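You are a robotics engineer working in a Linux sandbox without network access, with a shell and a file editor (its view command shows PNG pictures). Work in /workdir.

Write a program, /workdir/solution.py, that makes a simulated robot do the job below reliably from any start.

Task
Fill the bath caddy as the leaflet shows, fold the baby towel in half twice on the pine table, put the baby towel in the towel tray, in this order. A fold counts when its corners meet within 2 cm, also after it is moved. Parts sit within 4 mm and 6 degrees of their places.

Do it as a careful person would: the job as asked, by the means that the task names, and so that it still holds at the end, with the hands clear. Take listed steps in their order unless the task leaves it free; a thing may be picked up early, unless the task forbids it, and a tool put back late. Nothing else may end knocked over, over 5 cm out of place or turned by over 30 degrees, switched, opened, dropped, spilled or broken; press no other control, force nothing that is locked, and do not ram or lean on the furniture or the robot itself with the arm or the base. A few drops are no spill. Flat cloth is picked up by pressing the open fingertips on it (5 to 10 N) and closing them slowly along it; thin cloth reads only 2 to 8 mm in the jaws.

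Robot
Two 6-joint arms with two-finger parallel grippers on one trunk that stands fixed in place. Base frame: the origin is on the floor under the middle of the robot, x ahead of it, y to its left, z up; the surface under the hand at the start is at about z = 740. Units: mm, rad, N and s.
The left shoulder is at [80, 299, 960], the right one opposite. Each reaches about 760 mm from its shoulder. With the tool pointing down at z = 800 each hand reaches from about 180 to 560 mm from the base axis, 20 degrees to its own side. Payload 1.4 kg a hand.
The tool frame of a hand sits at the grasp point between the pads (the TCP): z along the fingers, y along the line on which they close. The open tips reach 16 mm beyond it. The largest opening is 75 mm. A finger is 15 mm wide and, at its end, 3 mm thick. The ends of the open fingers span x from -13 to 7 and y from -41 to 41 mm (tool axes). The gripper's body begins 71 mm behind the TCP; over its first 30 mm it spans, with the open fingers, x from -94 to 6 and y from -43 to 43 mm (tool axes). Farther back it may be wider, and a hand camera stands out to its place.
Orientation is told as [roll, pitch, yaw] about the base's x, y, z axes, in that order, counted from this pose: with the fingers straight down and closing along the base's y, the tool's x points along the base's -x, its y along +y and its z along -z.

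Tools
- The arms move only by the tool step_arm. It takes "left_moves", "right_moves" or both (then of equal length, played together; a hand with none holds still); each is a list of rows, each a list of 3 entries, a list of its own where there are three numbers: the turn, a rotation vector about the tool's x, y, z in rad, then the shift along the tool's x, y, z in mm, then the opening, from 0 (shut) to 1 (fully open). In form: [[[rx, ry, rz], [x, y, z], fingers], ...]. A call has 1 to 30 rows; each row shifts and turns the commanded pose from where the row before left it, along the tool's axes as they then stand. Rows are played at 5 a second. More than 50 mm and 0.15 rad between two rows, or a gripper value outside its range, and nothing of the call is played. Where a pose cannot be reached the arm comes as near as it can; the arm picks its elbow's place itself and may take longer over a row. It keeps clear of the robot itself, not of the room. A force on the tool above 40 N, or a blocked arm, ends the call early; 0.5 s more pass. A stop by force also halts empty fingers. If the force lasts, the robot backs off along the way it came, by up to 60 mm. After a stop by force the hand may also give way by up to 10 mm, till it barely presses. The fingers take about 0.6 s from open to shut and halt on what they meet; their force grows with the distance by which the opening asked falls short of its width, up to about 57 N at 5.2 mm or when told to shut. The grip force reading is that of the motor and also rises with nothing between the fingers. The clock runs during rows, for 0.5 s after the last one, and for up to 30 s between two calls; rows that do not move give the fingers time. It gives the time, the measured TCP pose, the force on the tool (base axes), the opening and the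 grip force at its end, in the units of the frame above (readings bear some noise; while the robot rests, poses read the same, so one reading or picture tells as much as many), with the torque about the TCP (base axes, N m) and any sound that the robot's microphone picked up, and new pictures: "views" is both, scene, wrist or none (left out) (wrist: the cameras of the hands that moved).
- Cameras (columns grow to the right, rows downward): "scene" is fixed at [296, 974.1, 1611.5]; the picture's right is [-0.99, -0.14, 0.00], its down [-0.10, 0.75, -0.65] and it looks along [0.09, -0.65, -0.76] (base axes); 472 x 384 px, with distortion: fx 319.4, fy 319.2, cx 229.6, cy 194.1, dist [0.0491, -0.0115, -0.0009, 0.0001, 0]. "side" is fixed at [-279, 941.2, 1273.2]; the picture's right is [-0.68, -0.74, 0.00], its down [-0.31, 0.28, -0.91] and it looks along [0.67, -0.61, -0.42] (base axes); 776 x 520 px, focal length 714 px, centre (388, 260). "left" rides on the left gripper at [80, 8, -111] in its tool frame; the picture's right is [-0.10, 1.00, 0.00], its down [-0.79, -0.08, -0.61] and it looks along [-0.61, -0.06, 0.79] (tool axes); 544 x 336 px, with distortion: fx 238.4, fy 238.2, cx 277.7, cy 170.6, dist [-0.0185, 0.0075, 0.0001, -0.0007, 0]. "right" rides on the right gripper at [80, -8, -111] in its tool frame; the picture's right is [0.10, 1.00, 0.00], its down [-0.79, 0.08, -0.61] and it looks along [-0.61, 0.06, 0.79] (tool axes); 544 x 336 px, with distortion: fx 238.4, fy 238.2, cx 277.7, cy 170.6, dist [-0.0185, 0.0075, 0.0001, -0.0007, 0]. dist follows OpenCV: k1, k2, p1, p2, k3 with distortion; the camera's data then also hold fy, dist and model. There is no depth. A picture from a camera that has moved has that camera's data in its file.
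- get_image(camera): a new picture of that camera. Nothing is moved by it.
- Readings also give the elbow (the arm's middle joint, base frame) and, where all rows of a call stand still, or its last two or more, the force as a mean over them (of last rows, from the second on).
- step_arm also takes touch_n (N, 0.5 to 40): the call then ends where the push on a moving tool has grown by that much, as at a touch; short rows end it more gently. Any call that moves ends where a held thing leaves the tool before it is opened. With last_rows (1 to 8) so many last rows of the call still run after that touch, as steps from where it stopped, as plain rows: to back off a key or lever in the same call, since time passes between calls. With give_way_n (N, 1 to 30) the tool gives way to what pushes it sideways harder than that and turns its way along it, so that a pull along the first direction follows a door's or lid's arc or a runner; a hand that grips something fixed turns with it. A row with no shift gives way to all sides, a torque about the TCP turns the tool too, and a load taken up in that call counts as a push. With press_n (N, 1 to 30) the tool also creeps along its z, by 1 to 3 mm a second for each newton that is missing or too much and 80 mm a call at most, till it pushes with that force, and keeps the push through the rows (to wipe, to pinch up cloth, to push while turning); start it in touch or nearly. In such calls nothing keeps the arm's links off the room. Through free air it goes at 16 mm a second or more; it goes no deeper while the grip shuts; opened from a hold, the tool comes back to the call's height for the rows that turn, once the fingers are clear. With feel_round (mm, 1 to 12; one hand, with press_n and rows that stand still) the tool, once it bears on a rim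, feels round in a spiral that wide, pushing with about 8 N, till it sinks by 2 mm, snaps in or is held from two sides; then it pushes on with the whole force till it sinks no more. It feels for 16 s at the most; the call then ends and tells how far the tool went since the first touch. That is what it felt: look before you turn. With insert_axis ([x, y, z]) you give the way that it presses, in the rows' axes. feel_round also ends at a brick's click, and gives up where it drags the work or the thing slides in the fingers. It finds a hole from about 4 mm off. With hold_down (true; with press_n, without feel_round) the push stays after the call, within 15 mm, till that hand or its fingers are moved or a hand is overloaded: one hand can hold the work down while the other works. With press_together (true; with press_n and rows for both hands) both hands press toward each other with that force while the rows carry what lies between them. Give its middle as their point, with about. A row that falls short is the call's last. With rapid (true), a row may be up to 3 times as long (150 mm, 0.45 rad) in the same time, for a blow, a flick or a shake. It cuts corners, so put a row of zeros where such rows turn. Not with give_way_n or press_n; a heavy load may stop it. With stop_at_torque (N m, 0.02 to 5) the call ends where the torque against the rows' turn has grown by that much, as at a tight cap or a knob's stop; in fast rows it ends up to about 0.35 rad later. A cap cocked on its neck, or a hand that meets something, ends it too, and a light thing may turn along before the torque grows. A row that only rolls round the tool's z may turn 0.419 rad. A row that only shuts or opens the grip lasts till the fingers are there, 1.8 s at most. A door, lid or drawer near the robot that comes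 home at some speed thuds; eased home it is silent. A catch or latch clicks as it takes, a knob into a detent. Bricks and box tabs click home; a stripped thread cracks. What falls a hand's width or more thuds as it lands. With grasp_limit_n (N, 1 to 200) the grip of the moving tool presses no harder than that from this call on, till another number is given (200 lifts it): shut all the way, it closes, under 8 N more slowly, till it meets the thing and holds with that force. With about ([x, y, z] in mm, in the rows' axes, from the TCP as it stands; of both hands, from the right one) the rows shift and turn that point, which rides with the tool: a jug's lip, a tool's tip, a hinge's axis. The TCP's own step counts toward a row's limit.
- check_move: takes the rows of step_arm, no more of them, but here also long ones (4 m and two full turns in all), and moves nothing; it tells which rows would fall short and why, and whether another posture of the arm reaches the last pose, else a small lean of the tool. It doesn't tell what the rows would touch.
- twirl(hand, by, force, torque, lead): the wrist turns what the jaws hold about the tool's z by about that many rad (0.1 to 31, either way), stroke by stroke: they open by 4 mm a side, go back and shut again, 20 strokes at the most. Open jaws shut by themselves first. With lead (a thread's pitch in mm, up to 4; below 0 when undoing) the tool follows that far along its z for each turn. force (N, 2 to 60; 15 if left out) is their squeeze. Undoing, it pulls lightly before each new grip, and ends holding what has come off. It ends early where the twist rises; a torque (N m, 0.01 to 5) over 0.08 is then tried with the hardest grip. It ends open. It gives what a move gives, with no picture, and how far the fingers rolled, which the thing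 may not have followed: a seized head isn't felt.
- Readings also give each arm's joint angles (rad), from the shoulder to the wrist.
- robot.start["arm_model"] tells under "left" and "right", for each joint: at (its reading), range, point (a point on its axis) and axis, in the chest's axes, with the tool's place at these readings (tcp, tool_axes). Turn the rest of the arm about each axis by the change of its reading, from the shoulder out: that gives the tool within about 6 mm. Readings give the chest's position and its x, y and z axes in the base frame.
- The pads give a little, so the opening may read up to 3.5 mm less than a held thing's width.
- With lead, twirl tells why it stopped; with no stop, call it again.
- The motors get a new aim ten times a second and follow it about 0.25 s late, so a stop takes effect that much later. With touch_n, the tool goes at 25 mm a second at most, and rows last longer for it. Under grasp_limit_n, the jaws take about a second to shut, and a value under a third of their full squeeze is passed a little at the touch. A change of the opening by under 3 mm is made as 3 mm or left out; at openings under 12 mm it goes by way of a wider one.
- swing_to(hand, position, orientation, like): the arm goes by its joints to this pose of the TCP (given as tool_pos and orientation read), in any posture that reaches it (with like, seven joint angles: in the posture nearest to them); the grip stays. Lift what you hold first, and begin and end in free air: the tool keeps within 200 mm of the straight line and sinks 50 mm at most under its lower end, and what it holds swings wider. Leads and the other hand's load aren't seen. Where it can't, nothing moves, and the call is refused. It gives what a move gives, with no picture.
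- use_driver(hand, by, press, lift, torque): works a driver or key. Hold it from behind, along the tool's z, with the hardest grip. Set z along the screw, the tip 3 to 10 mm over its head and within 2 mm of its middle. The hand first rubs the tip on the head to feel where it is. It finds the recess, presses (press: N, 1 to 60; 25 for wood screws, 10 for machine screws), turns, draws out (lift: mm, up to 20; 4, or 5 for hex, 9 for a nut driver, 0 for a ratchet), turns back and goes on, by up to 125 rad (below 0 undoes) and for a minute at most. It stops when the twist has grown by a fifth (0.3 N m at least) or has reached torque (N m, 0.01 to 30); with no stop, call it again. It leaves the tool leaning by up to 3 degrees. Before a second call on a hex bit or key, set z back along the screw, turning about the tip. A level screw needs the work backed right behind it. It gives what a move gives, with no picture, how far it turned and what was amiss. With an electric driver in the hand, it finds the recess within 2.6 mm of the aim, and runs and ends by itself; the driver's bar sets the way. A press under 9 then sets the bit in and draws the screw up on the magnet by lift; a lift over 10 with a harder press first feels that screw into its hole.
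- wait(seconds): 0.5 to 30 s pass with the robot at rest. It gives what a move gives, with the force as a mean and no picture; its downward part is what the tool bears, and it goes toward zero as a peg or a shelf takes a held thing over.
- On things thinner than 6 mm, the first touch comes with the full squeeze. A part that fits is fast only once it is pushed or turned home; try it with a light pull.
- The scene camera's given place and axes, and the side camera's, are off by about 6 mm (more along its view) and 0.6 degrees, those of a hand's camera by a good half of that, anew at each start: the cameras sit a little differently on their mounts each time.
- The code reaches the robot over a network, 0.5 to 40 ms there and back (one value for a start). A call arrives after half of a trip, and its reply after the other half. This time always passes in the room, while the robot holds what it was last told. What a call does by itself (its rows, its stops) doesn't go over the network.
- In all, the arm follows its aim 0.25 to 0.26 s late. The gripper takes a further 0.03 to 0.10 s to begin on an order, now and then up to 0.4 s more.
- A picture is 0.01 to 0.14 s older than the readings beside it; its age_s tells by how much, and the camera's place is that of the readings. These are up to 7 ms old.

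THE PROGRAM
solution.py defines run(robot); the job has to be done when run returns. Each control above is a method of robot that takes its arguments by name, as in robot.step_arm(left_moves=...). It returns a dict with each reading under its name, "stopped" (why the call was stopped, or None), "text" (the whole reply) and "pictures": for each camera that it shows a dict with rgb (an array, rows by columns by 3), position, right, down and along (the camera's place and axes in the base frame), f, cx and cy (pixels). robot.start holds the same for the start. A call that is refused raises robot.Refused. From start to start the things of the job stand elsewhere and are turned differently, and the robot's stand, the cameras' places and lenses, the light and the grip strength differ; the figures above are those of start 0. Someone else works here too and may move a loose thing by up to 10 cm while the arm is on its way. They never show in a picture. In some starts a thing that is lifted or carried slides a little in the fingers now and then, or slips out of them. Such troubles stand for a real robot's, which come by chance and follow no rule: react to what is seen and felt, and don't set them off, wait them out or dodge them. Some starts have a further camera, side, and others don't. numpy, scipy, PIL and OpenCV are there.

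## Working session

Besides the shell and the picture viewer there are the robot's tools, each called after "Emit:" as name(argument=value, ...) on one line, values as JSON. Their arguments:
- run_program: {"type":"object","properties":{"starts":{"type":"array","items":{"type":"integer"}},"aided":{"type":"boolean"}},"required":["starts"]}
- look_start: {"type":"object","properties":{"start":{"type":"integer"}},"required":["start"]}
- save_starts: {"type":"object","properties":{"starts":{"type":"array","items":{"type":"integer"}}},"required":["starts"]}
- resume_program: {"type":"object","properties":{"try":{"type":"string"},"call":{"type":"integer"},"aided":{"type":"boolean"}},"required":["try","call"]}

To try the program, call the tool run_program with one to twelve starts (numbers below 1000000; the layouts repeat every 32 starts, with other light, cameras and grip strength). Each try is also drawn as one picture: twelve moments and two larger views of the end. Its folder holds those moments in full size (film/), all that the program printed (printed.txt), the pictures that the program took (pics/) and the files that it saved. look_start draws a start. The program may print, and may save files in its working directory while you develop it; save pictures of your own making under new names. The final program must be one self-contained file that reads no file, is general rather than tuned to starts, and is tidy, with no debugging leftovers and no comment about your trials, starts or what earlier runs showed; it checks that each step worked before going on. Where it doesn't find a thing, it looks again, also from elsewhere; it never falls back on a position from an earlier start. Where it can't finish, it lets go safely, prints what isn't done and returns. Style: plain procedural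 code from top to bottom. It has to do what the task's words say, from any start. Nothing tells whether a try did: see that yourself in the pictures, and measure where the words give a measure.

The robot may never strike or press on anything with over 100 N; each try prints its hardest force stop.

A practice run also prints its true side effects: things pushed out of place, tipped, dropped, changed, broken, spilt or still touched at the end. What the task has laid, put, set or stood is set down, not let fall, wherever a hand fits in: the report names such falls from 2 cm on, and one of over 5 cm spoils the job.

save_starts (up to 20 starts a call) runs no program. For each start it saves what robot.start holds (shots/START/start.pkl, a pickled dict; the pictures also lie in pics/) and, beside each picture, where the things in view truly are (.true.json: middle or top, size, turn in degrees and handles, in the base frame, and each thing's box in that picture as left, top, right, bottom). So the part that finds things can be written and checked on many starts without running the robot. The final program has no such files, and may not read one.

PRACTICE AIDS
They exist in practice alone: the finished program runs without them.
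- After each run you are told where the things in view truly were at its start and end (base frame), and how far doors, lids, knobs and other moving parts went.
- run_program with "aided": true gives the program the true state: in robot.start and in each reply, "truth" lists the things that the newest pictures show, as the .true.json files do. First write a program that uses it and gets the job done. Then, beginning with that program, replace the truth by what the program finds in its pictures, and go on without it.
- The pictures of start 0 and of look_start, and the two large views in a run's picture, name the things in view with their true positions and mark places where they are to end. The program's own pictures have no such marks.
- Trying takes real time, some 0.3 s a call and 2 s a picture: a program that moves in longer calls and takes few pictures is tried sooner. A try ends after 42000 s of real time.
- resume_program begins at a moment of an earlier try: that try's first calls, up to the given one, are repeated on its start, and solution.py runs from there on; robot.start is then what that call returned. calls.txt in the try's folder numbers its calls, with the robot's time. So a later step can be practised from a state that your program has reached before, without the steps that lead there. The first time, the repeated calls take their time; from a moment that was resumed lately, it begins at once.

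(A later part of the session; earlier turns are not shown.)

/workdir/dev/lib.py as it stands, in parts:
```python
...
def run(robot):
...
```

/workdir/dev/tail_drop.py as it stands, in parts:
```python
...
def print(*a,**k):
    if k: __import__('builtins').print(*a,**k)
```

```bash
cd /workdir && cat > tmp/dl.py <<'E'
import sys,glob,re
for d in sorted(glob.glob('/workdir/runs/%s*'%sys.argv[1])):
    print('##',d[-12:]);cur=None;o=''
    for l in open(d+'/log.txt'):
        if l.startswith('=='): cur=l[3:8];o=l[3:].strip().replace('mark ','@')+':'
        elif cur is None: continue
        elif l.startswith('PLAN'): o+=' P'+l.split()[1]+('f' if 'final' in l else 'h')+re.search(r' c\S+ \(.*?\) l\S+',l).group(0).replace(', ',',')
        elif l.startswith('RECOVER'):
            m=re.search(r'\[\(\[(.*?)\], (\S+),',l);o+=' |%s %s|'%(re.search(r'dropped|left the tool|slipped|not go in|goal|force|reach|blocked|$',l).group(0),m and (m.group(1).replace('.0','').replace(' ','')+' t'+m.group(2)))
        elif l.startswith('survey'):
            m=re.search(r"\('%s', '(.*?)'"%cur.strip() if cur.startswith('duck') else r"\('%s', '(.*?)'"%cur,l);o+=' S%s(%s)'%(l.split()[1],m and m.group(1))
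        elif l.startswith(' picked') and 'False' in l: o+=' nogrip'+l.split()[4]
        elif l.startswith('FAILED'): o+=' FAILED'
        elif l.startswith('END') and 'divider' not in l: print(o,l.split('TRUE')[-1].strip() if 'FAILED' not in o else '')
        elif 'Error' in l: print(l)
E
python3 tmp/dl.py 132
```

```text
## 132_start130
cream jar @151: P151f c1 (0,2) l0.0 |dropped 303,502,763 t88| S188(e2,5,2 t87/88) P188h c12 (0,17) l1.0 P220f c1 (0,20) l0.0 off [ 1.1 -1.6 -0.5] yaw 0 tilt 0
duck @273: P273f c4 (0,12) l0.2 |dropped 235,459,755 t105| S311(e-0,5,-3 y-1 t101/105) P311f cinf (0,0) l-1.3 FAILED 
bath foam bottle @312: P312f c1 (0,1) l0.4 |dropped 461,515,759 t91| S350(e3,-2,3 t90/91) P350f c8 (1,6) l-0.7 off [ 1.5  1.6 -0.5] yaw 0 tilt 0
massage oil bottle @442: P442f c1 (0,4) l0.2 |dropped 341,696,789 t0| S483(e7,3,0 t0/0) P483f c1 (0,1) l0.3 off [-0.4  0.4  0. ] yaw 0 tilt 0
hairbrush @527: P527f c0 (0,6) l0.0 |dropped 414,237,771 t105| S562(e389,678,-21 y-72 t90/105) P562f cinf (0,6) l-1.3 FAILED 
thermometer @563: P563f c0 (0,23) l0.2 |dropped 342,210,797 t3| S624(e1,11,1 t0/3) P624f c0 (0,17) l0.2 off [0.8 0.1 0. ] yaw 0 tilt 1
## 132_start134
cream jar @158: P158f c1 (0,1) l0.0 |dropped 266,331,763 t0| S194(e-1,-0,1 t0/0) P194f c1 (0,4) l0.0 off [-0.6 -0.4 -0.5] yaw 0 tilt 0
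duck @249: P249f c5 (0,12) l0.2 |dropped -131,331,17 t96| S312(None) FAILED 
bath foam bottle @313: P313f c2 (1,2) l0.7 |dropped 575,597,804 t6| S374(e1,3,2 t1/0) P374f c7 (0,4) l0.7 off [-0.4 -2.1 -0.5] yaw 0 tilt 0
massage oil bottle @421: P421f c1 (0,3) l0.4 |dropped 431,565,755 t90| S485(e-0,2,-2 t90/90) P485f c8 (0,6) l-0.7 off [-0.3 -0.6  0. ] yaw 0 tilt 0
hairbrush @528: P528f c11 (0,6) l-0.2 |dropped 128,407,10 t90| S587(None) FAILED 
thermometer @588: P588f c0 (0,23) l0.1 |dropped 277,200,747 t90| S649(e-11,3,-2 t91/90) P649f cinf (0,0) l-1.3 FAILED 
## 132_start141
cream jar @183: P183f c1 (0,1) l0.0 |dropped 374,342,763 t0| S220(e-1,1,0 t0/0) P220f c1 (0,22) l0.0 |left the tool 396,337,763 t0| S256(e1,1,1 t0/0) P256f c1 (0,1) l0.3 nogrip60.3 S289(e-1,3,5 t87/88) P289h c18 (0,18) l1.1 P320f c7 (0,18) l0.8 P394f c4 (0,17) l0.5 off [ 1.5  0.3 -0.5] yaw 0 tilt 0
duck @429: P429h c25 (1,15) l0.9 |dropped 559,701,755 t105| S469(e-1,2,2 y-8 t92/105) P469f cinf (0,0) l-1.3 FAILED 
bath foam bottle @470: P470f c1 (0,3) l0.4 |dropped 373,769,759 t91| S504(e-1,4,-1 t93/91) P504f cinf (0,0) l-1.3 FAILED 
massage oil bottle @505: P505f c2 (0,2) l0.7 |dropped 501,700,789 t0| S542(e-5,-2,0 t0/0) P542f c7 (0,5) l0.7 off [-0.3  0.8  0. ] yaw 0 tilt 0
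hairbrush @587: P587f c0 (0,6) l0.2 |dropped 342,305,748 t87| S648(None) FAILED 
thermometer @649: P649f c0 (0,15) l0.4 |dropped 378,234,797 t7| S710(e2,3,-0 t0/7) P710f c0 (0,23) l0.4 off [-0.3  3.   0. ] yaw 0 tilt 4
## 132_start149
cream jar @153: P153f c1 (0,21) l0.0 nogrip60.2 S177(e-2,-2,1 t0/0) P177f c3 (0,22) l-0.1 |dropped 225,385,763 t0| S213(e-3,-4,1 t0/0) P213f c5 (0,21) l-0.1 off [ 2.  -1.  -0.5] yaw 0 tilt 0
duck @266: P266f c4 (0,0) l0.4 |dropped 623,237,757 t96| S304(e-4,6,1 y1 t90/96) P304f cinf (0,0) l-1.3 FAILED 
bath foam bottle @305: P305f c0 (0,5) l0.3 |dropped 268,722,804 t4| S340(e-5,-0,1 t0/0) P340f c0 (0,2) l0.3 off [ 0.   1.  -0.5] yaw 0 tilt 0
massage oil bottle @384: P384f c2 (0,2) l0.6 |dropped 425,696,755 t90| S421(e-4,-1,-2 t90/90) P421f c8 (0,6) l-0.7 off [ 1. -1.  0.] yaw 0 tilt 0
hairbrush @470: P470f c0 (0,6) l-0.2 |dropped 311,269,766 t69| S505(e355,-31,-15 y28 t90/69) P505f cinf (0,6) l-1.3 FAILED 
thermometer @506: P506f c0 (0,23) l0.0 |dropped 277,220,797 t8| S543(e9,-11,-51 t90/8) P543f cinf (0,0) l-1.3 FAILED 
```

```bash
cd /workdir && for f in runs/{078,093,119,130,132}_*/log.txt; do awk -v f=${f:5:12} '/^PLAN/{t=$3} /^ picked/&&/False/{printf "%s %s %s w%s | ", f,t,$2,$5}' $f; done | sed 's/130_start101[^|]*| //g'; echo; grep -A8 "^PLAN 153" runs/132_start149/log.txt | cut -c1-150;  grep -A8 "^PLAN 256" runs/132_start141/log.txt | cut -c1-150
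```

```text
078_start1/l soap 184 w49.8 | 078_start15/ thermometer 1272 w28.8 | 078_start23/ soap 274 w50.2 | 078_start9/l cream 267 w59.9 | 093_start11/ bath 475 w53.6 | 093_start11/ bath 478 w53.6 | 093_start12/ cream 222 w59.5 | 093_start15/ cream 368 w59.6 | 093_start15/ cream 371 w59.6 | 093_start19/ soap 194 w66.3 | 093_start8/l massage 754 w44.0 | 093_start9/l cream 284 w59.7 | 119_start29/ duck 289 w51.2 | 130_start115 duck 507 w32.4 | 132_start141 cream 272 w60.3 | 132_start149 cream 160 w60.2 | 
PLAN 153 cream jar final c1 (0, 21) l0.0 [255.2 332.9 740.9]
  refit 156 cream jar 0.79 s0.79 n83 e-0,-3,0 t0/0
  refit 159 cream jar 0.05 s0.06 n99 e50,-50,0 t0/0
 picked 160 False w 60.2 ['s0.06 n99'] None
survey 177 [('soap', 'e-2,0,-0 y0 t0/0'), ('cream', 'e-2,-2,1 t0/0'), ('duck', 'e-1,2,1 y-1 t0/0'), ('bath ', 'e-4,0,1 t0/0'), ('shamp', 'e1,1,1 t0/0'
PLAN 177 cream jar final c3 (0, 22) l-0.1 [204.5 379.3 740.3]
  refit 180 cream jar 0.95 s0.95 n49 e-2,-2,2 t0/0
  refit 183 cream jar 0.93 s0.93 n46 e-2,-2,2 t0/0
  refit 186 cream jar 1.00 s1.00 n22 e-2,-2,2 t0/0
PLAN 256 cream jar final c1 (0, 1) l0.3 [397.5 337.6 740.3]
  refit 259 cream jar 0.83 s0.83 n95 e2,2,-1 t0/0
  refit 262 cream jar 0.87 s0.87 n108 e2,2,-1 t0/0
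  move 263 [0.5 2.  0.1]
  refit 265 cream jar 0.89 s0.89 n84 e11,-49,-1 t0/0
  move 269 [3.3 0.1 2.4]
 picked 272 False w 60.3 ['s0.68 n118'] None
survey 289 [('soap', 'e-4,-1,-0 y0 t0/0'), ('cream', 'e-1,3,5 t87/88'), ('duck', 'e2,0,1 y-0 t0/0'), ('bath ', 'e2,0,2 t0/0'), ('shamp', 'e0,1,1 t0/0'
PLAN 289 cream jar [304.1 559.3 765.5] c18 (0, 18) l1.1 [410.9 424.4 765.5]
```

```bash
cd /workdir; cd tmp; python3 ts.py 130 | cut -c1-170; grep -A22 "^STAGE 2" ../runs/130_start103/log.txt | cut -c1-200
```

```text
97  TROUBLE 125 stopped in row 5 (left hand): the held thing left the tool TROUBLE 203 stopped in row 8 (left hand): the held thing left the tool TROUBLE 280 stopped in r
99 L(-3 10)R(10 15) | r6.7 (-4 8)(-1 10)(-9 -3) =16 | r8.4 (-5 3)(-1 7)(-2 -11) =18 | j (-5 1)(-2 3)(1 -8) =12
100 L(-4 14)R(10 21) | r6.1 (-3 11)(3 4)(-6 2) =11 | r8.0 (-4 8)(1 6)(-1 -8) =16 | j (-4 4)(1 4)(1 -6) =11 TROUBLE 754 the arms fell short of their goal
101 L(-6 8)R(2 11) | r5.0 (-5 6)(2 11)(2 -2) =13 | r8.7 (-7 0)(1 7)(6 -13) =21 | j (-6 1)(1 3)(10 -9) =19 TROUBLE 101 stopped in row 5 (left hand): the force on the tool 
103 L(-7 10)R(4 14) | r5.2 (-7 9)(-3 8)(-3 -6) =16 | r8.5 (-7 5)(-1 6)(4 -17) =24 | j (-7 3)(-1 4)(7 -16) =23
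104 L(-2 9)R(8 15) | r3.7 (-3 8)(4 15)(-6 7) =15 | r8.7 (-5 5)(-2 12)(-2 -5) =17 | j (-5 2)(-6 9)(-1 -2)z25 =12
114 
115 L(-5 17)R(19 32) | r5.5 (-5 17)(5 0)(-10 5) =19 | r8.2 (-4 12)(5 1)(2 -5) =18 | j (-6 10)(5 2)(2 -4) =16 | j (-5 5)(4 1)(2 -5) =12
116 L(-4 8)R(7 18) | r7.5 (-4 8)(-1 4)(-5 -6) =14 | r8.5 (-4 5)(-2 6)(-2 -9) =15 | j (-5 1)(-2 2)(1 -9) =12
119 L(-3 10)R(11 16) | r6.1 (-2 9)(2 12)(-9 1) =16 | r8.4 (-4 3)(1 8)(3 -14) =22 | j (-4 1)(2 2)(5 -12)z25 =16
129 L(-7 12)R(8 21) | r3.9 (-8 10)(-4 6)(-10 0) =13 | r8.7 (-7 4)(-3 4)(0 -12) =18 | j (-7 1)(-5 2)(2 -8) =13
133 L(-4 11)R(9 20) | r6.3 (-3 9)(1 1)(-3 -6) =16 | r8.0 (-5 8)(3 -8)(2 -17) =25 | j (-4 2)(3 -2)(5 -11) =16 TROUBLE 101 stopped in row 5 (left hand): the force on the to
STAGE 2 841
TRAY 845 [ 416.1 -207. ] yaw -20.2 (array([-1.9, -3. ]), np.float64(-0.2))
 EDGE 845 [373.  -40.2] yaw -1.7 half 87.1 moved [ 5.  -1.2] true []
 EDGE 851 [374.8 -41. ] yaw -4.4 half 87.2 moved [-0.8 -1.8] true []
TRAY none 851
 GRIP 854 [8.5] [0.0] r s0.30 d c0.0 [('r', array([-1.4,  0.2, -0.6]), array([ 2.3, 29.5]))]
SNAP grip 855 [463  83 749 468  83 755 468  69 761 470  74 743] 781.0 0.24
 CARRY 856 [('r', 8.2, array([2.8, 3.9, 1.8]), array([ 2.3, 29.5]))]
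SNAP carry 857 [464  43 749 468  42 755 468  28 761 471  34 743] 786.0 0.25
 CARRY 858 [('r', 8.1, array([ 0.5, -1.2, -2.8]), array([10.2, 27.7]))]
SNAP carry 859 [550 -74 748 555 -74 754 552 -97 758 553 -85 743] 838.0 0.19
TRAY none 861
 CARRY 862 [('r', 8.1, array([3.9, 8.5, 4.7]), array([ 6.9, 18.6]))]
SNAP carry 863 [ 508 -188  753  514 -188  759  511 -211  764  513 -195  747] 789.0 0.25
 pre 863
SNAP tray 867 [ 510 -185  753  516 -186  759  513 -209  764  515 -192  747] 777.0 0.28
REL tray [ -5   7   1   6  -2 -17] z [13 19 24  7] max 24
TRAYFIT end box [-85 -82] [85 54] centre [ 2 -9 12] rel [ -7   4  -1   5   3 -16] tray moved [0. 0.] 
INTRAY 868
TRAY 872 [ 417.3 -208.5] yaw -20.2 (array([-0.7, -4.5]), np.float64(-0.2))
ENDS 872 [-83.]
 pre 877
 stroke [('r', 0.0, array([ 1. , -1.9,  1.5]), array([-0.,  0.]))]
```

```bash
cd /workdir/tmp && cat > st.py <<'E'
import sys,re,subprocess,numpy as np,itertools
np.set_printoptions(precision=1,suppress=True,linewidth=200)
A=[];B=[];N=[]
for r in sys.argv[1:]:
    for l in subprocess.run(['python3','ts.py',r],capture_output=True,text=True).stdout.splitlines():
        parts=l.split('TROUBLE')[0].split('|')
        if len(parts)<4: continue
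        g=lambda s:np.array([[0,0]]+[list(map(int,m.split())) for m in re.findall(r'\((-?\d+ -?\d+)\)',s)],float)
        A.append(g(parts[1]));B.append(g(parts[-1]));N.append(r+'_'+l.split()[0])
A=np.array(A);B=np.array(B);print(len(A))
for X in(A,B): print(X.mean(0)[1:].ravel(),X.std(0)[1:].ravel())
sp=lambda X:np.linalg.norm(X[:,:,None]-X[:,None],axis=3).max((1,2))
print([(n,round(a),round(b)) for n,a,b in zip(N,sp(A),sp(B)) if max(a,b)>19.5])
res=[]
for x1,d,x2,y2 in itertools.product(range(-4,5,2),range(-4,5,2),range(-6,7,2),range(-6,7,2)):
    D=np.array([[0,0],[x1-.6*d,d],[x2+(x1+.6*d)/2,y2-d/2],[x2-(x1+.6*d)/2,y2+d/2]]);E=D*[1,.5]
    m=np.maximum(sp(A+D),sp(B+E));res.append(((1/(1+np.exp(-(m-20)/1.5))).mean().round(3),x1,d,x2,y2))
print([tuple(map(float,r)) for r in sorted(res)[:6]],[r for r in res if r[1:]==(0,0,0,0)])
E
python3 st.py 119 130 131; python3 st.py 118 119 130
```

```text
23
[-6.1  9.5 -1.1  9.1 -9.1  1.2] [3.8 3.  4.2 6.8 5.4 7.7]
[-6.9  2.6 -2.   3.4  1.4 -7. ] [2.8 2.2 4.1 4.4 4.8 7.6]
[('119_51', 24, 15), ('119_71', 21, 9), ('119_72', 20, 17), ('130_103', 16, 24), ('130_115', 20, 12), ('131_97', 21, 11), ('131_161', 22, 30), ('131_193', 29, 29)]
[(0.284, 2.0, -2.0, 2.0, -2.0), (0.285, 0.0, -2.0, 0.0, -2.0), (0.288, 2.0, -2.0, 0.0, -2.0), (0.29, 0.0, -2.0, 0.0, -4.0), (0.29, 2.0, -4.0, 2.0, -4.0), (0.291, 2.0, -2.0, 2.0, -4.0)] [(np.float64(0.328), 0, 0, 0, 0)]
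30
[-5.2  8.8 -0.5  8.7 -7.2  0.8] [3.1 2.3 5.1 5.5 4.9 5.8]
[-6.   2.4 -1.4  3.4  2.6 -6.7] [2.3 2.  5.  3.6 5.4 6. ]
[('118_57', 22, 17), ('118_63', 17, 28), ('119_51', 24, 15), ('119_71', 21, 9), ('119_72', 20, 17), ('130_103', 16, 24), ('130_115', 20, 12)]
[(0.199, 0.0, -2.0, -2.0, -2.0), (0.204, 0.0, -2.0, 0.0, -2.0), (0.205, 2.0, -2.0, 0.0, -2.0), (0.21, 0.0, -2.0, -2.0, -4.0), (0.21, 0.0, -2.0, 0.0, 0.0), (0.214, 0.0, -2.0, -4.0, -2.0)] [(np.float64(0.227), 0, 0, 0, 0)]
```

```bash
cd /workdir/tmp && cat t2.py; python3 t2.py 118 119 130 | cut -c1-220
```

```text
# t2.py RUNS: fold-2 covariates
import sys,re,glob,numpy as np
def f(v): return '('+' '.join('%3d'%x for x in np.round(v))+')'
def nums(s): return np.array(re.findall(r'-?\d+\.?\d*',s),float)
for run in sys.argv[1].split(','):
  for d in sorted(glob.glob('/workdir/runs/%s*'%run),key=lambda d:int(d.split('start')[-1])):
    L=open(d+'/log.txt').read().split('\n')
    ks=[i for i,l in enumerate(L) if l.startswith('SNAP fold2')]
    if not ks: continue
    i=ks[-1];C=lambda l:nums(l[l.index('[')+1:l.index(']')]).reshape(4,3)
    c1=C([l for l in L[:i] if l.startswith('SNAP fold1')][-1]);e=c1[3]-c1[2];a=np.arctan2(e[1],e[0])-np.pi/2;R=np.array([[np.cos(a),-np.sin(a),0],[np.sin(a),np.cos(a),0],[0,0,1]])
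    c=C(L[i]);back=L[:i][::-1];k=C(next(l for l in back if l.startswith('SNAP carry')));m=nums(next(l for l in back if l.startswith(' CARRY')))[1:]
    ed=[l for l in back if l.startswith(' EDGE')][:2]
    if 'true' not in ed[0]: continue
    tr=[nums(l[l.index('true'):]).reshape(-1,3) for l in ed]
    g=next(l for l in back if l.startswith(' GRIP'));gm=nums(g[g.index("[('"):]);T=lambda t,k:next((r[1:] for r in t if r[0]==k),np.array([99,99]))
    print(d[-11:].replace('_start',' ').strip('/'),g[g.index('] [')+2:g.index(' c')],'w%.1f'%m[0],'r1',f(T(tr[1],1)),'r2',f(T(tr[1],2)),'pr',f(gm[:3]),'l3',f(T(tr[0],3)),'miss',f(m[1:4]),'sc%3d'%m[5],'knot',f((k[1]-k[3])@R),f(((k[2]-k[3])@R)[:2]),'end',f(((c[0]-c[3])@R)[:2]),f(((c[1]-c[3])@R)[:2]),f(((c[2]-c[3])@R)[:2]),'mv',f(((c[3]-k[3])@R)[:2]))
118 32 [-0.05] r s0.40 d120 w3.6 r1 ( 99  99) r2 ( 99  99) pr ( -2   1   1) l3 (  9  90) miss (  1   1   1) sc  0 knot ( -1   0  39) (-11  -9) end ( -7   9) ( -4  13) (-11   2) mv (  0   0)
118 42 [-0.1] l s0.40 d0 w5.0 r1 ( 99  99) r2 ( 99  99) pr (  1  -4   3) l3 ( 10  88) miss (  1   0   2) sc-15 knot ( -9   1  25) ( -9  -5) end ( -9   9) ( -6   4) ( -5  -1) mv (  0   0)
118 63 [-0.1] r s0.40 d150 w4.8 r1 ( 99  99) r2 ( 99  99) pr ( -2   1  -1) l3 (  5  79) miss ( -2  -2  -2) sc 15 knot (  6   4  25) (  3  -8) end ( -6   9) ( 10   5) (  8  -1) mv (  0   0)
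```

```bash
cd /workdir/tmp && cat > t3.py <<'E'
# t3.py RUNS: fold-2 covariates (compact)
import sys,re,glob,numpy as np
def f(v): return '('+' '.join('%d'%x for x in np.round(v))+')'
def nums(s): return np.array(re.findall(r'-?\d+\.?\d*',s),float)
for run in sys.argv[1:]:
  for d in sorted(glob.glob('/workdir/runs/%s*'%run),key=lambda d:int(d.split('start')[-1])):
    L=open(d+'/log.txt').read().split('\n')
    ks=[i for i,l in enumerate(L) if l.startswith('SNAP fold2')]
    if not ks: continue
    i=ks[-1];C=lambda l:nums(l[l.index('[')+1:l.index(']')]).reshape(4,3)
    c1=C([l for l in L[:i] if l.startswith('SNAP fold1')][-1]);e=c1[3]-c1[2];a=np.arctan2(e[1],e[0])-np.pi/2;R=np.array([[np.cos(a),-np.sin(a),0],[np.sin(a),np.cos(a),0],[0,0,1]])
    c=C(L[i]);back=L[:i][::-1];k=C(next(l for l in back if l.startswith('SNAP carry')));m=nums(next(l for l in back if l.startswith(' CARRY')))[1:]
    gr=C(next(l for l in back if l.startswith('SNAP grip')))
    g=next(l for l in back if l.startswith(' GRIP'))
    mx=max(np.linalg.norm((p-q)[:2]) for p in c for q in c)
    print(d.split('/')[-1].replace('_start',' '),g[g.index('] [')+3:g.index(' c')].replace(']','').replace('s0.40 ',''),'w%.1f'%m[0],'sc%d'%m[5],'R',f(((c1[1]-c1[2])@R)[:2]),'g',f(((gr[1]-gr[2])@R)[:2]),'k',f((k[1]-k[3])@R),f(((k[2]-k[3])@R)[:2]),'e',f(((c[1]-c[3])@R)[:2]),f(((c[2]-c[3])@R)[:2]),'%d'%mx+'*'*int(mx>19.5))
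E
python3 t3.py 118 119 130 131
```

```text
118 32 -0.05 r d120 w3.6 sc0 R (9 16) g (13 17) k (-1 0 39) (-11 -9) e (-4 13) (-11 2) 13
118 39 -0.05 r d120 w5.2 sc14 R (4 14) g (9 16) k (0 -2 34) (-2 -11) e (1 5) (-1 -4) 14
118 41 0.0 r d120 w4.0 sc-5 R (1 18) g (5 18) k (-13 3 33) (-12 -14) e (-9 11) (-10 1) 14
118 42 -0.1 l d0 w5.0 sc-15 R (1 14) g (5 12) k (-9 1 25) (-9 -5) e (-6 4) (-5 -1) 12
118 45 -0.05 r d120 w4.8 sc0 R (8 13) g (11 13) k (3 2 26) (-3 -10) e (3 6) (-4 -7) 14
118 46 -0.05 r d120 w3.4 sc-5 R (6 22) g (14 21) k (-1 -6 33) (-12 -10) e (1 1) (-9 0) 11
118 48 -0.05 r d120 w3.4 sc-4 R (6 19) g (12 20) k (-10 4 28) (-13 -7) e (-7 8) (-12 0) 12
118 50 -0.05 l d0 w4.8 sc-15 R (5 20) g (10 16) k (-8 1 34) (-11 -6) e (-8 8) (-10 0) 13
118 55 -0.05 r d120 w3.8 sc-9 R (4 10) g (8 9) k (-3 0 38) (-12 -12) e (-5 13) (-8 1) 14
118 57 -0.05 r d120 w3.7 sc-5 R (20 18) g (27 13) k (7 4 22) (-12 -22) e (12 5) (-8 -3) 21*
118 59 -0.05 r d120 w3.7 sc-5 R (1 14) g (7 14) k (-4 -1 29) (-7 -11) e (-2 3) (-6 -6) 12
118 63 -0.1 r d150 w4.8 sc15 R (6 14) g (12 14) k (6 4 25) (3 -8) e (10 5) (8 -1) 17
119 29 0.0 r d120 w3.6 sc-5 R (9 16) g (14 17) k (-5 -1 41) (-15 -12) e (-4 10) (-13 -2) 14Traceback (most recent call last):
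  File "/workdir/tmp/t3.py", line 11, in <module>
    c1=C([l for l in L[:i] if l.startswith('SNAP fold1')][-1]);e=c1[3]-c1[2];a=np.arctan2(e[1],e[0])-np.pi/2;R=np.array([[np.cos(a),-np.sin(a),0],[np.sin(a),np.cos(a),0],[0,0,1]])
         ~~~~~~~~~~~~~~~~~~~~~~~~~~~~~~~~~~~~~~~~~~~~~~~~^^^^
IndexError: list index out of range
```

```bash
cd /workdir; ls; wc -l src/*; cat dev/build.sh
```

```text
dev
pics
runs
shots
solution.py
src
src_049
src_050
src_051
src_053
src_057
src_070
src_075
src_077
src_078
src_091
src_093
src_103
src_104
src_107
src_111
src_118
src_129
src_130
start0
tmp
    21 src/p0_head.py
   359 src/p1_arm.py
    29 src/p1b_solids.py
   270 src/p2_cam.py
   164 src/p3_see.py
   174 src/p4_things.py
   237 src/p5_plan.py
   459 src/p6_caddy.py
   575 src/p7_towel.py
    47 src/p8_run.py
  2335 total
#!/bin/bash
# build.sh [tail files...] : concatenates src parts and dev tails into solution.py
cd /workdir; cat src/p*.py "$@" > solution.py; cat src/p*.py > dev/lib.py
mkdir -p /tmp/bchk; cd /tmp/bchk; python3 - <<'P'
import runpy,ast,builtins
g=runpy.run_path('/workdir/solution.py');t=ast.parse(open('/workdir/solution.py').read())
bound={n.id for n in ast.walk(t) if isinstance(n,ast.Name) and not isinstance(n.ctx,ast.Load)}|{n.arg for n in ast.walk(t) if isinstance(n,ast.arg)}|{n.name for n in ast.walk(t) if isinstance(n,(ast.FunctionDef,ast.ExceptHandler,ast.alias))}
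print('built; undefined:',sorted({n.id for n in ast.walk(t) if isinstance(n,ast.Name)}-bound-set(g)-set(dir(builtins))))
P
```

```bash
cd /workdir; ls runs | tail -5; ls runs/130_start97; cat dev/tail_all.py; cat tmp/ts.py; cat tmp/ce.py; cat src/p8_run.py src/p0_head.py
```

```text
131_start97
132_start130
132_start134
132_start141
132_start149
calls.txt
film
film.png
land.txt
log.txt
pics
printed.txt
solution.py
state112.pkl
state126.pkl
state130.pkl
state146.pkl
state157.pkl
state161.pkl
state169.pkl
state173.pkl
state190.pkl
state204.pkl
state208.pkl
state224.pkl
state234.pkl
state238.pkl
state246.pkl
state250.pkl
state267.pkl
state281.pkl
state282.pkl
state286.pkl
state303.pkl
state317.pkl
state318.pkl
state322.pkl
v10.pkl
v100.pkl
v104.pkl
v108.pkl
v112.pkl
v13.pkl
v134.pkl
v138.pkl
v142.pkl
v146.pkl
v16.pkl
v178.pkl
v182.pkl
v186.pkl
v19.pkl
v190.pkl
v212.pkl
v216.pkl
v22.pkl
v220.pkl
v224.pkl
v25.pkl
v255.pkl
v259.pkl
v263.pkl
v267.pkl
v28.pkl
v291.pkl
v295.pkl
v299.pkl
v303.pkl
v32.pkl
v327.pkl
v331.pkl
v335.pkl
v339.pkl
v35.pkl
v38.pkl
v4.pkl
v41.pkl
v44.pkl
v47.pkl
v50.pkl
v55.pkl
v59.pkl
v63.pkl
v67.pkl
v7.pkl
v71.pkl
v75.pkl
v79.pkl
v83.pkl
v87.pkl
v91.pkl
v96.pkl

def _begin(world): G.robot.arms=world.arms;G.robot.extra=world
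spy('calibrate_arms',None,_begin)
def _filled(*a):
    G.truth=G.robot.get_image(camera='scene').get('truth',[])
    for t in G.robot.extra.things: P('END',t.name,t.placed,in_caddy_true(t))
spy('fill_caddy',_filled)
_run=run
def run(robot):
    robot=G.robot=Counted(robot);robot.cap=1800
    try: _run(robot)
    except Exception: P(traceback.format_exc()[-600:])
    except Cap: P('Error: CAP')
    robot.cap=1e9;P('OVER',robot.n)
# ts.py RUN: one line per start, corners in the towel's own frame at each stage
import sys,re,glob,numpy as np
def f(v): return '(%d %d)'%tuple(np.round(v[:2]))
for run in sys.argv[1].split(','):
  for d in sorted(glob.glob('/workdir/runs/%s*'%run),key=lambda d:int(d.split('start')[-1])):
    stage=None;yaw=ty=0;grip='';rows=[];bad=[]
    for l in open(d+'/log.txt'):
        if l.startswith('STAGE'): stage=int(l.split()[1]);n=l.split()[2]
        if l.startswith(' GRIP') and stage: m=re.search(r'\[(\S+)\] \[(\S+)\] (\w) s(\S+) d(\d*)',l);grip=m[3]+m[1]
        if l.startswith('TRAY ') and 'yaw' in l: ty=np.radians(float(re.search(r'yaw (\S+)',l)[1]))
        if l.startswith(('TROUBLE','MESS','Error','Trace','VARIANT','lib.','Trouble')): bad.append(l[:70].strip())
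        if l.startswith('SNAP') and '[' in l and l.split()[1] in('fold1','fold2','tray','jog'):
            tag=l.split()[1];c=np.array(l[l.index('[')+1:l.index(']')].split(),float).reshape(4,3)
            if tag=='fold1': e=c[3]-c[2];yaw=np.arctan2(e[1],e[0])-np.pi/2
            a=ty if tag in('tray','jog') else yaw
            if tag=='jog': grip='j'
            r=(c-c[3])@np.array([[np.cos(a),-np.sin(a),0],[np.sin(a),np.cos(a),0],[0,0,1]])
            if tag=='fold1':
                if abs(r[0,0])<100: rows.append('L%sR%s'%(f(r[0]),f(r[1]-r[2])))
            else: rows.append('%s %s%s%s%s =%.0f'%(grip,f(r[0]),f(r[1]),f(r[2]),'z%d'%r[2,2] if r[2,2]>24 else '',max(np.linalg.norm((p-q)[:2]) for p in c for q in c)))
    print(d.split('start')[-1],' | '.join(rows),*bad[:3])
# ce.py RUN: worst caddy errors
import sys,re,glob,numpy as np
for d in sorted(glob.glob('/workdir/runs/%s*'%sys.argv[1]),key=lambda d:int(d.split('start')[-1])):
    o=[]
    for l in open(d+'/log.txt'):
        m=re.match(r'END (.*?) (True|False) TRUE off \[(.*?)\] yaw (\S+) tilt (\S+)',l)
        if m:
            v=np.array(m[3].split(),float)
            if np.linalg.norm(v)>2.8 or abs(float(m[4]))>3 or float(m[5])>3 or m[2]=='False': o.append('%s %s %s y%s t%s'%(m[1],m[2][0],v,m[4],m[5]))
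        elif l.startswith('END '): o.append(l.strip()[:60])
    print(d.split('start')[-1],'; '.join(o))


# ------------------------------------------------------------------- the job

def calibrate_arms(world):
    """Find the caddy, and calibrate one arm after the other on it."""
    left, right = world.arms
    aside = [300, -330, 1000], tool_axes(0, 0.1)
    swing(right, motors_for(right, *aside))
    world.caddy = calibrate(left, find_caddy(left), [100, 100, 300], 8)
    swing(left, motors_for(left, [200, 600, 1000], tool_axes(1.1)))
    calibrate(right, world.caddy, [0.5, 0.5, 2], 7)
    swing(right, motors_for(right, *aside))


def look_round(world):
    """Find all things. The towel can be freed from the caddy only while that is empty."""
    left, right = world.arms
    survey(left, world)
    see_tray(right, world)
    free_hem(world, [(world.caddy, CADDY_SOLIDS)])
    stand_back(world, [left])


def what_is_left(world):
    """The parts of the job that are not done, for a program that has to stop."""
    left = ["the %s is not in its place in the caddy" % thing.name for thing in world.things if not thing.placed]
    return left + ["the towel is not folded twice"] * (world.folds < 2) + ["the towel is not in the tray"]


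def run(robot):
    world = Record(arms=new_arms(robot), things=leaflet_parts(),
                   caddy=None, leaflet=None, tray=None, stands={}, stood=[], doubted=True, folds=0, eased=False)
    try:
        calibrate_arms(world)
        look_round(world)
        fill_caddy(world.arms[0], world)
        fold_and_put_away(world)
        doubts = ["the %s does not sit quite right" % thing.name for thing in world.things if thing.askew]
        print("The caddy is filled, and the towel lies folded in the tray. Not done: %s." % ("; ".join(doubts) or "nothing"))
    except Trouble as trouble:
        print("Stopped, because %s. Not done: %s." % (trouble, "; ".join(what_is_left(world))))
    try:
        if world.caddy is not None:
            stand_back(world, [])
    except Trouble as trouble:
        print("While taking the hands away: %s" % trouble)
"""Fill the bath caddy, fold the baby towel twice and lay it in the towel tray.

Both arms are first calibrated on the caddy with their hand cameras. After that every
thing is measured in a picture just before it is gripped, in the hand, and in its place.
Units are mm and rad, in the base frame.
"""
from itertools import product
from types import SimpleNamespace as Record

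import cv2
import numpy as np
from scipy.optimize import least_squares
from scipy.spatial.transform import Rotation

TABLE = 740.0
UP = np.array([0.0, 0.0, 1.0])


class Trouble(Exception):
    """A step did not work out; the text says why."""
```

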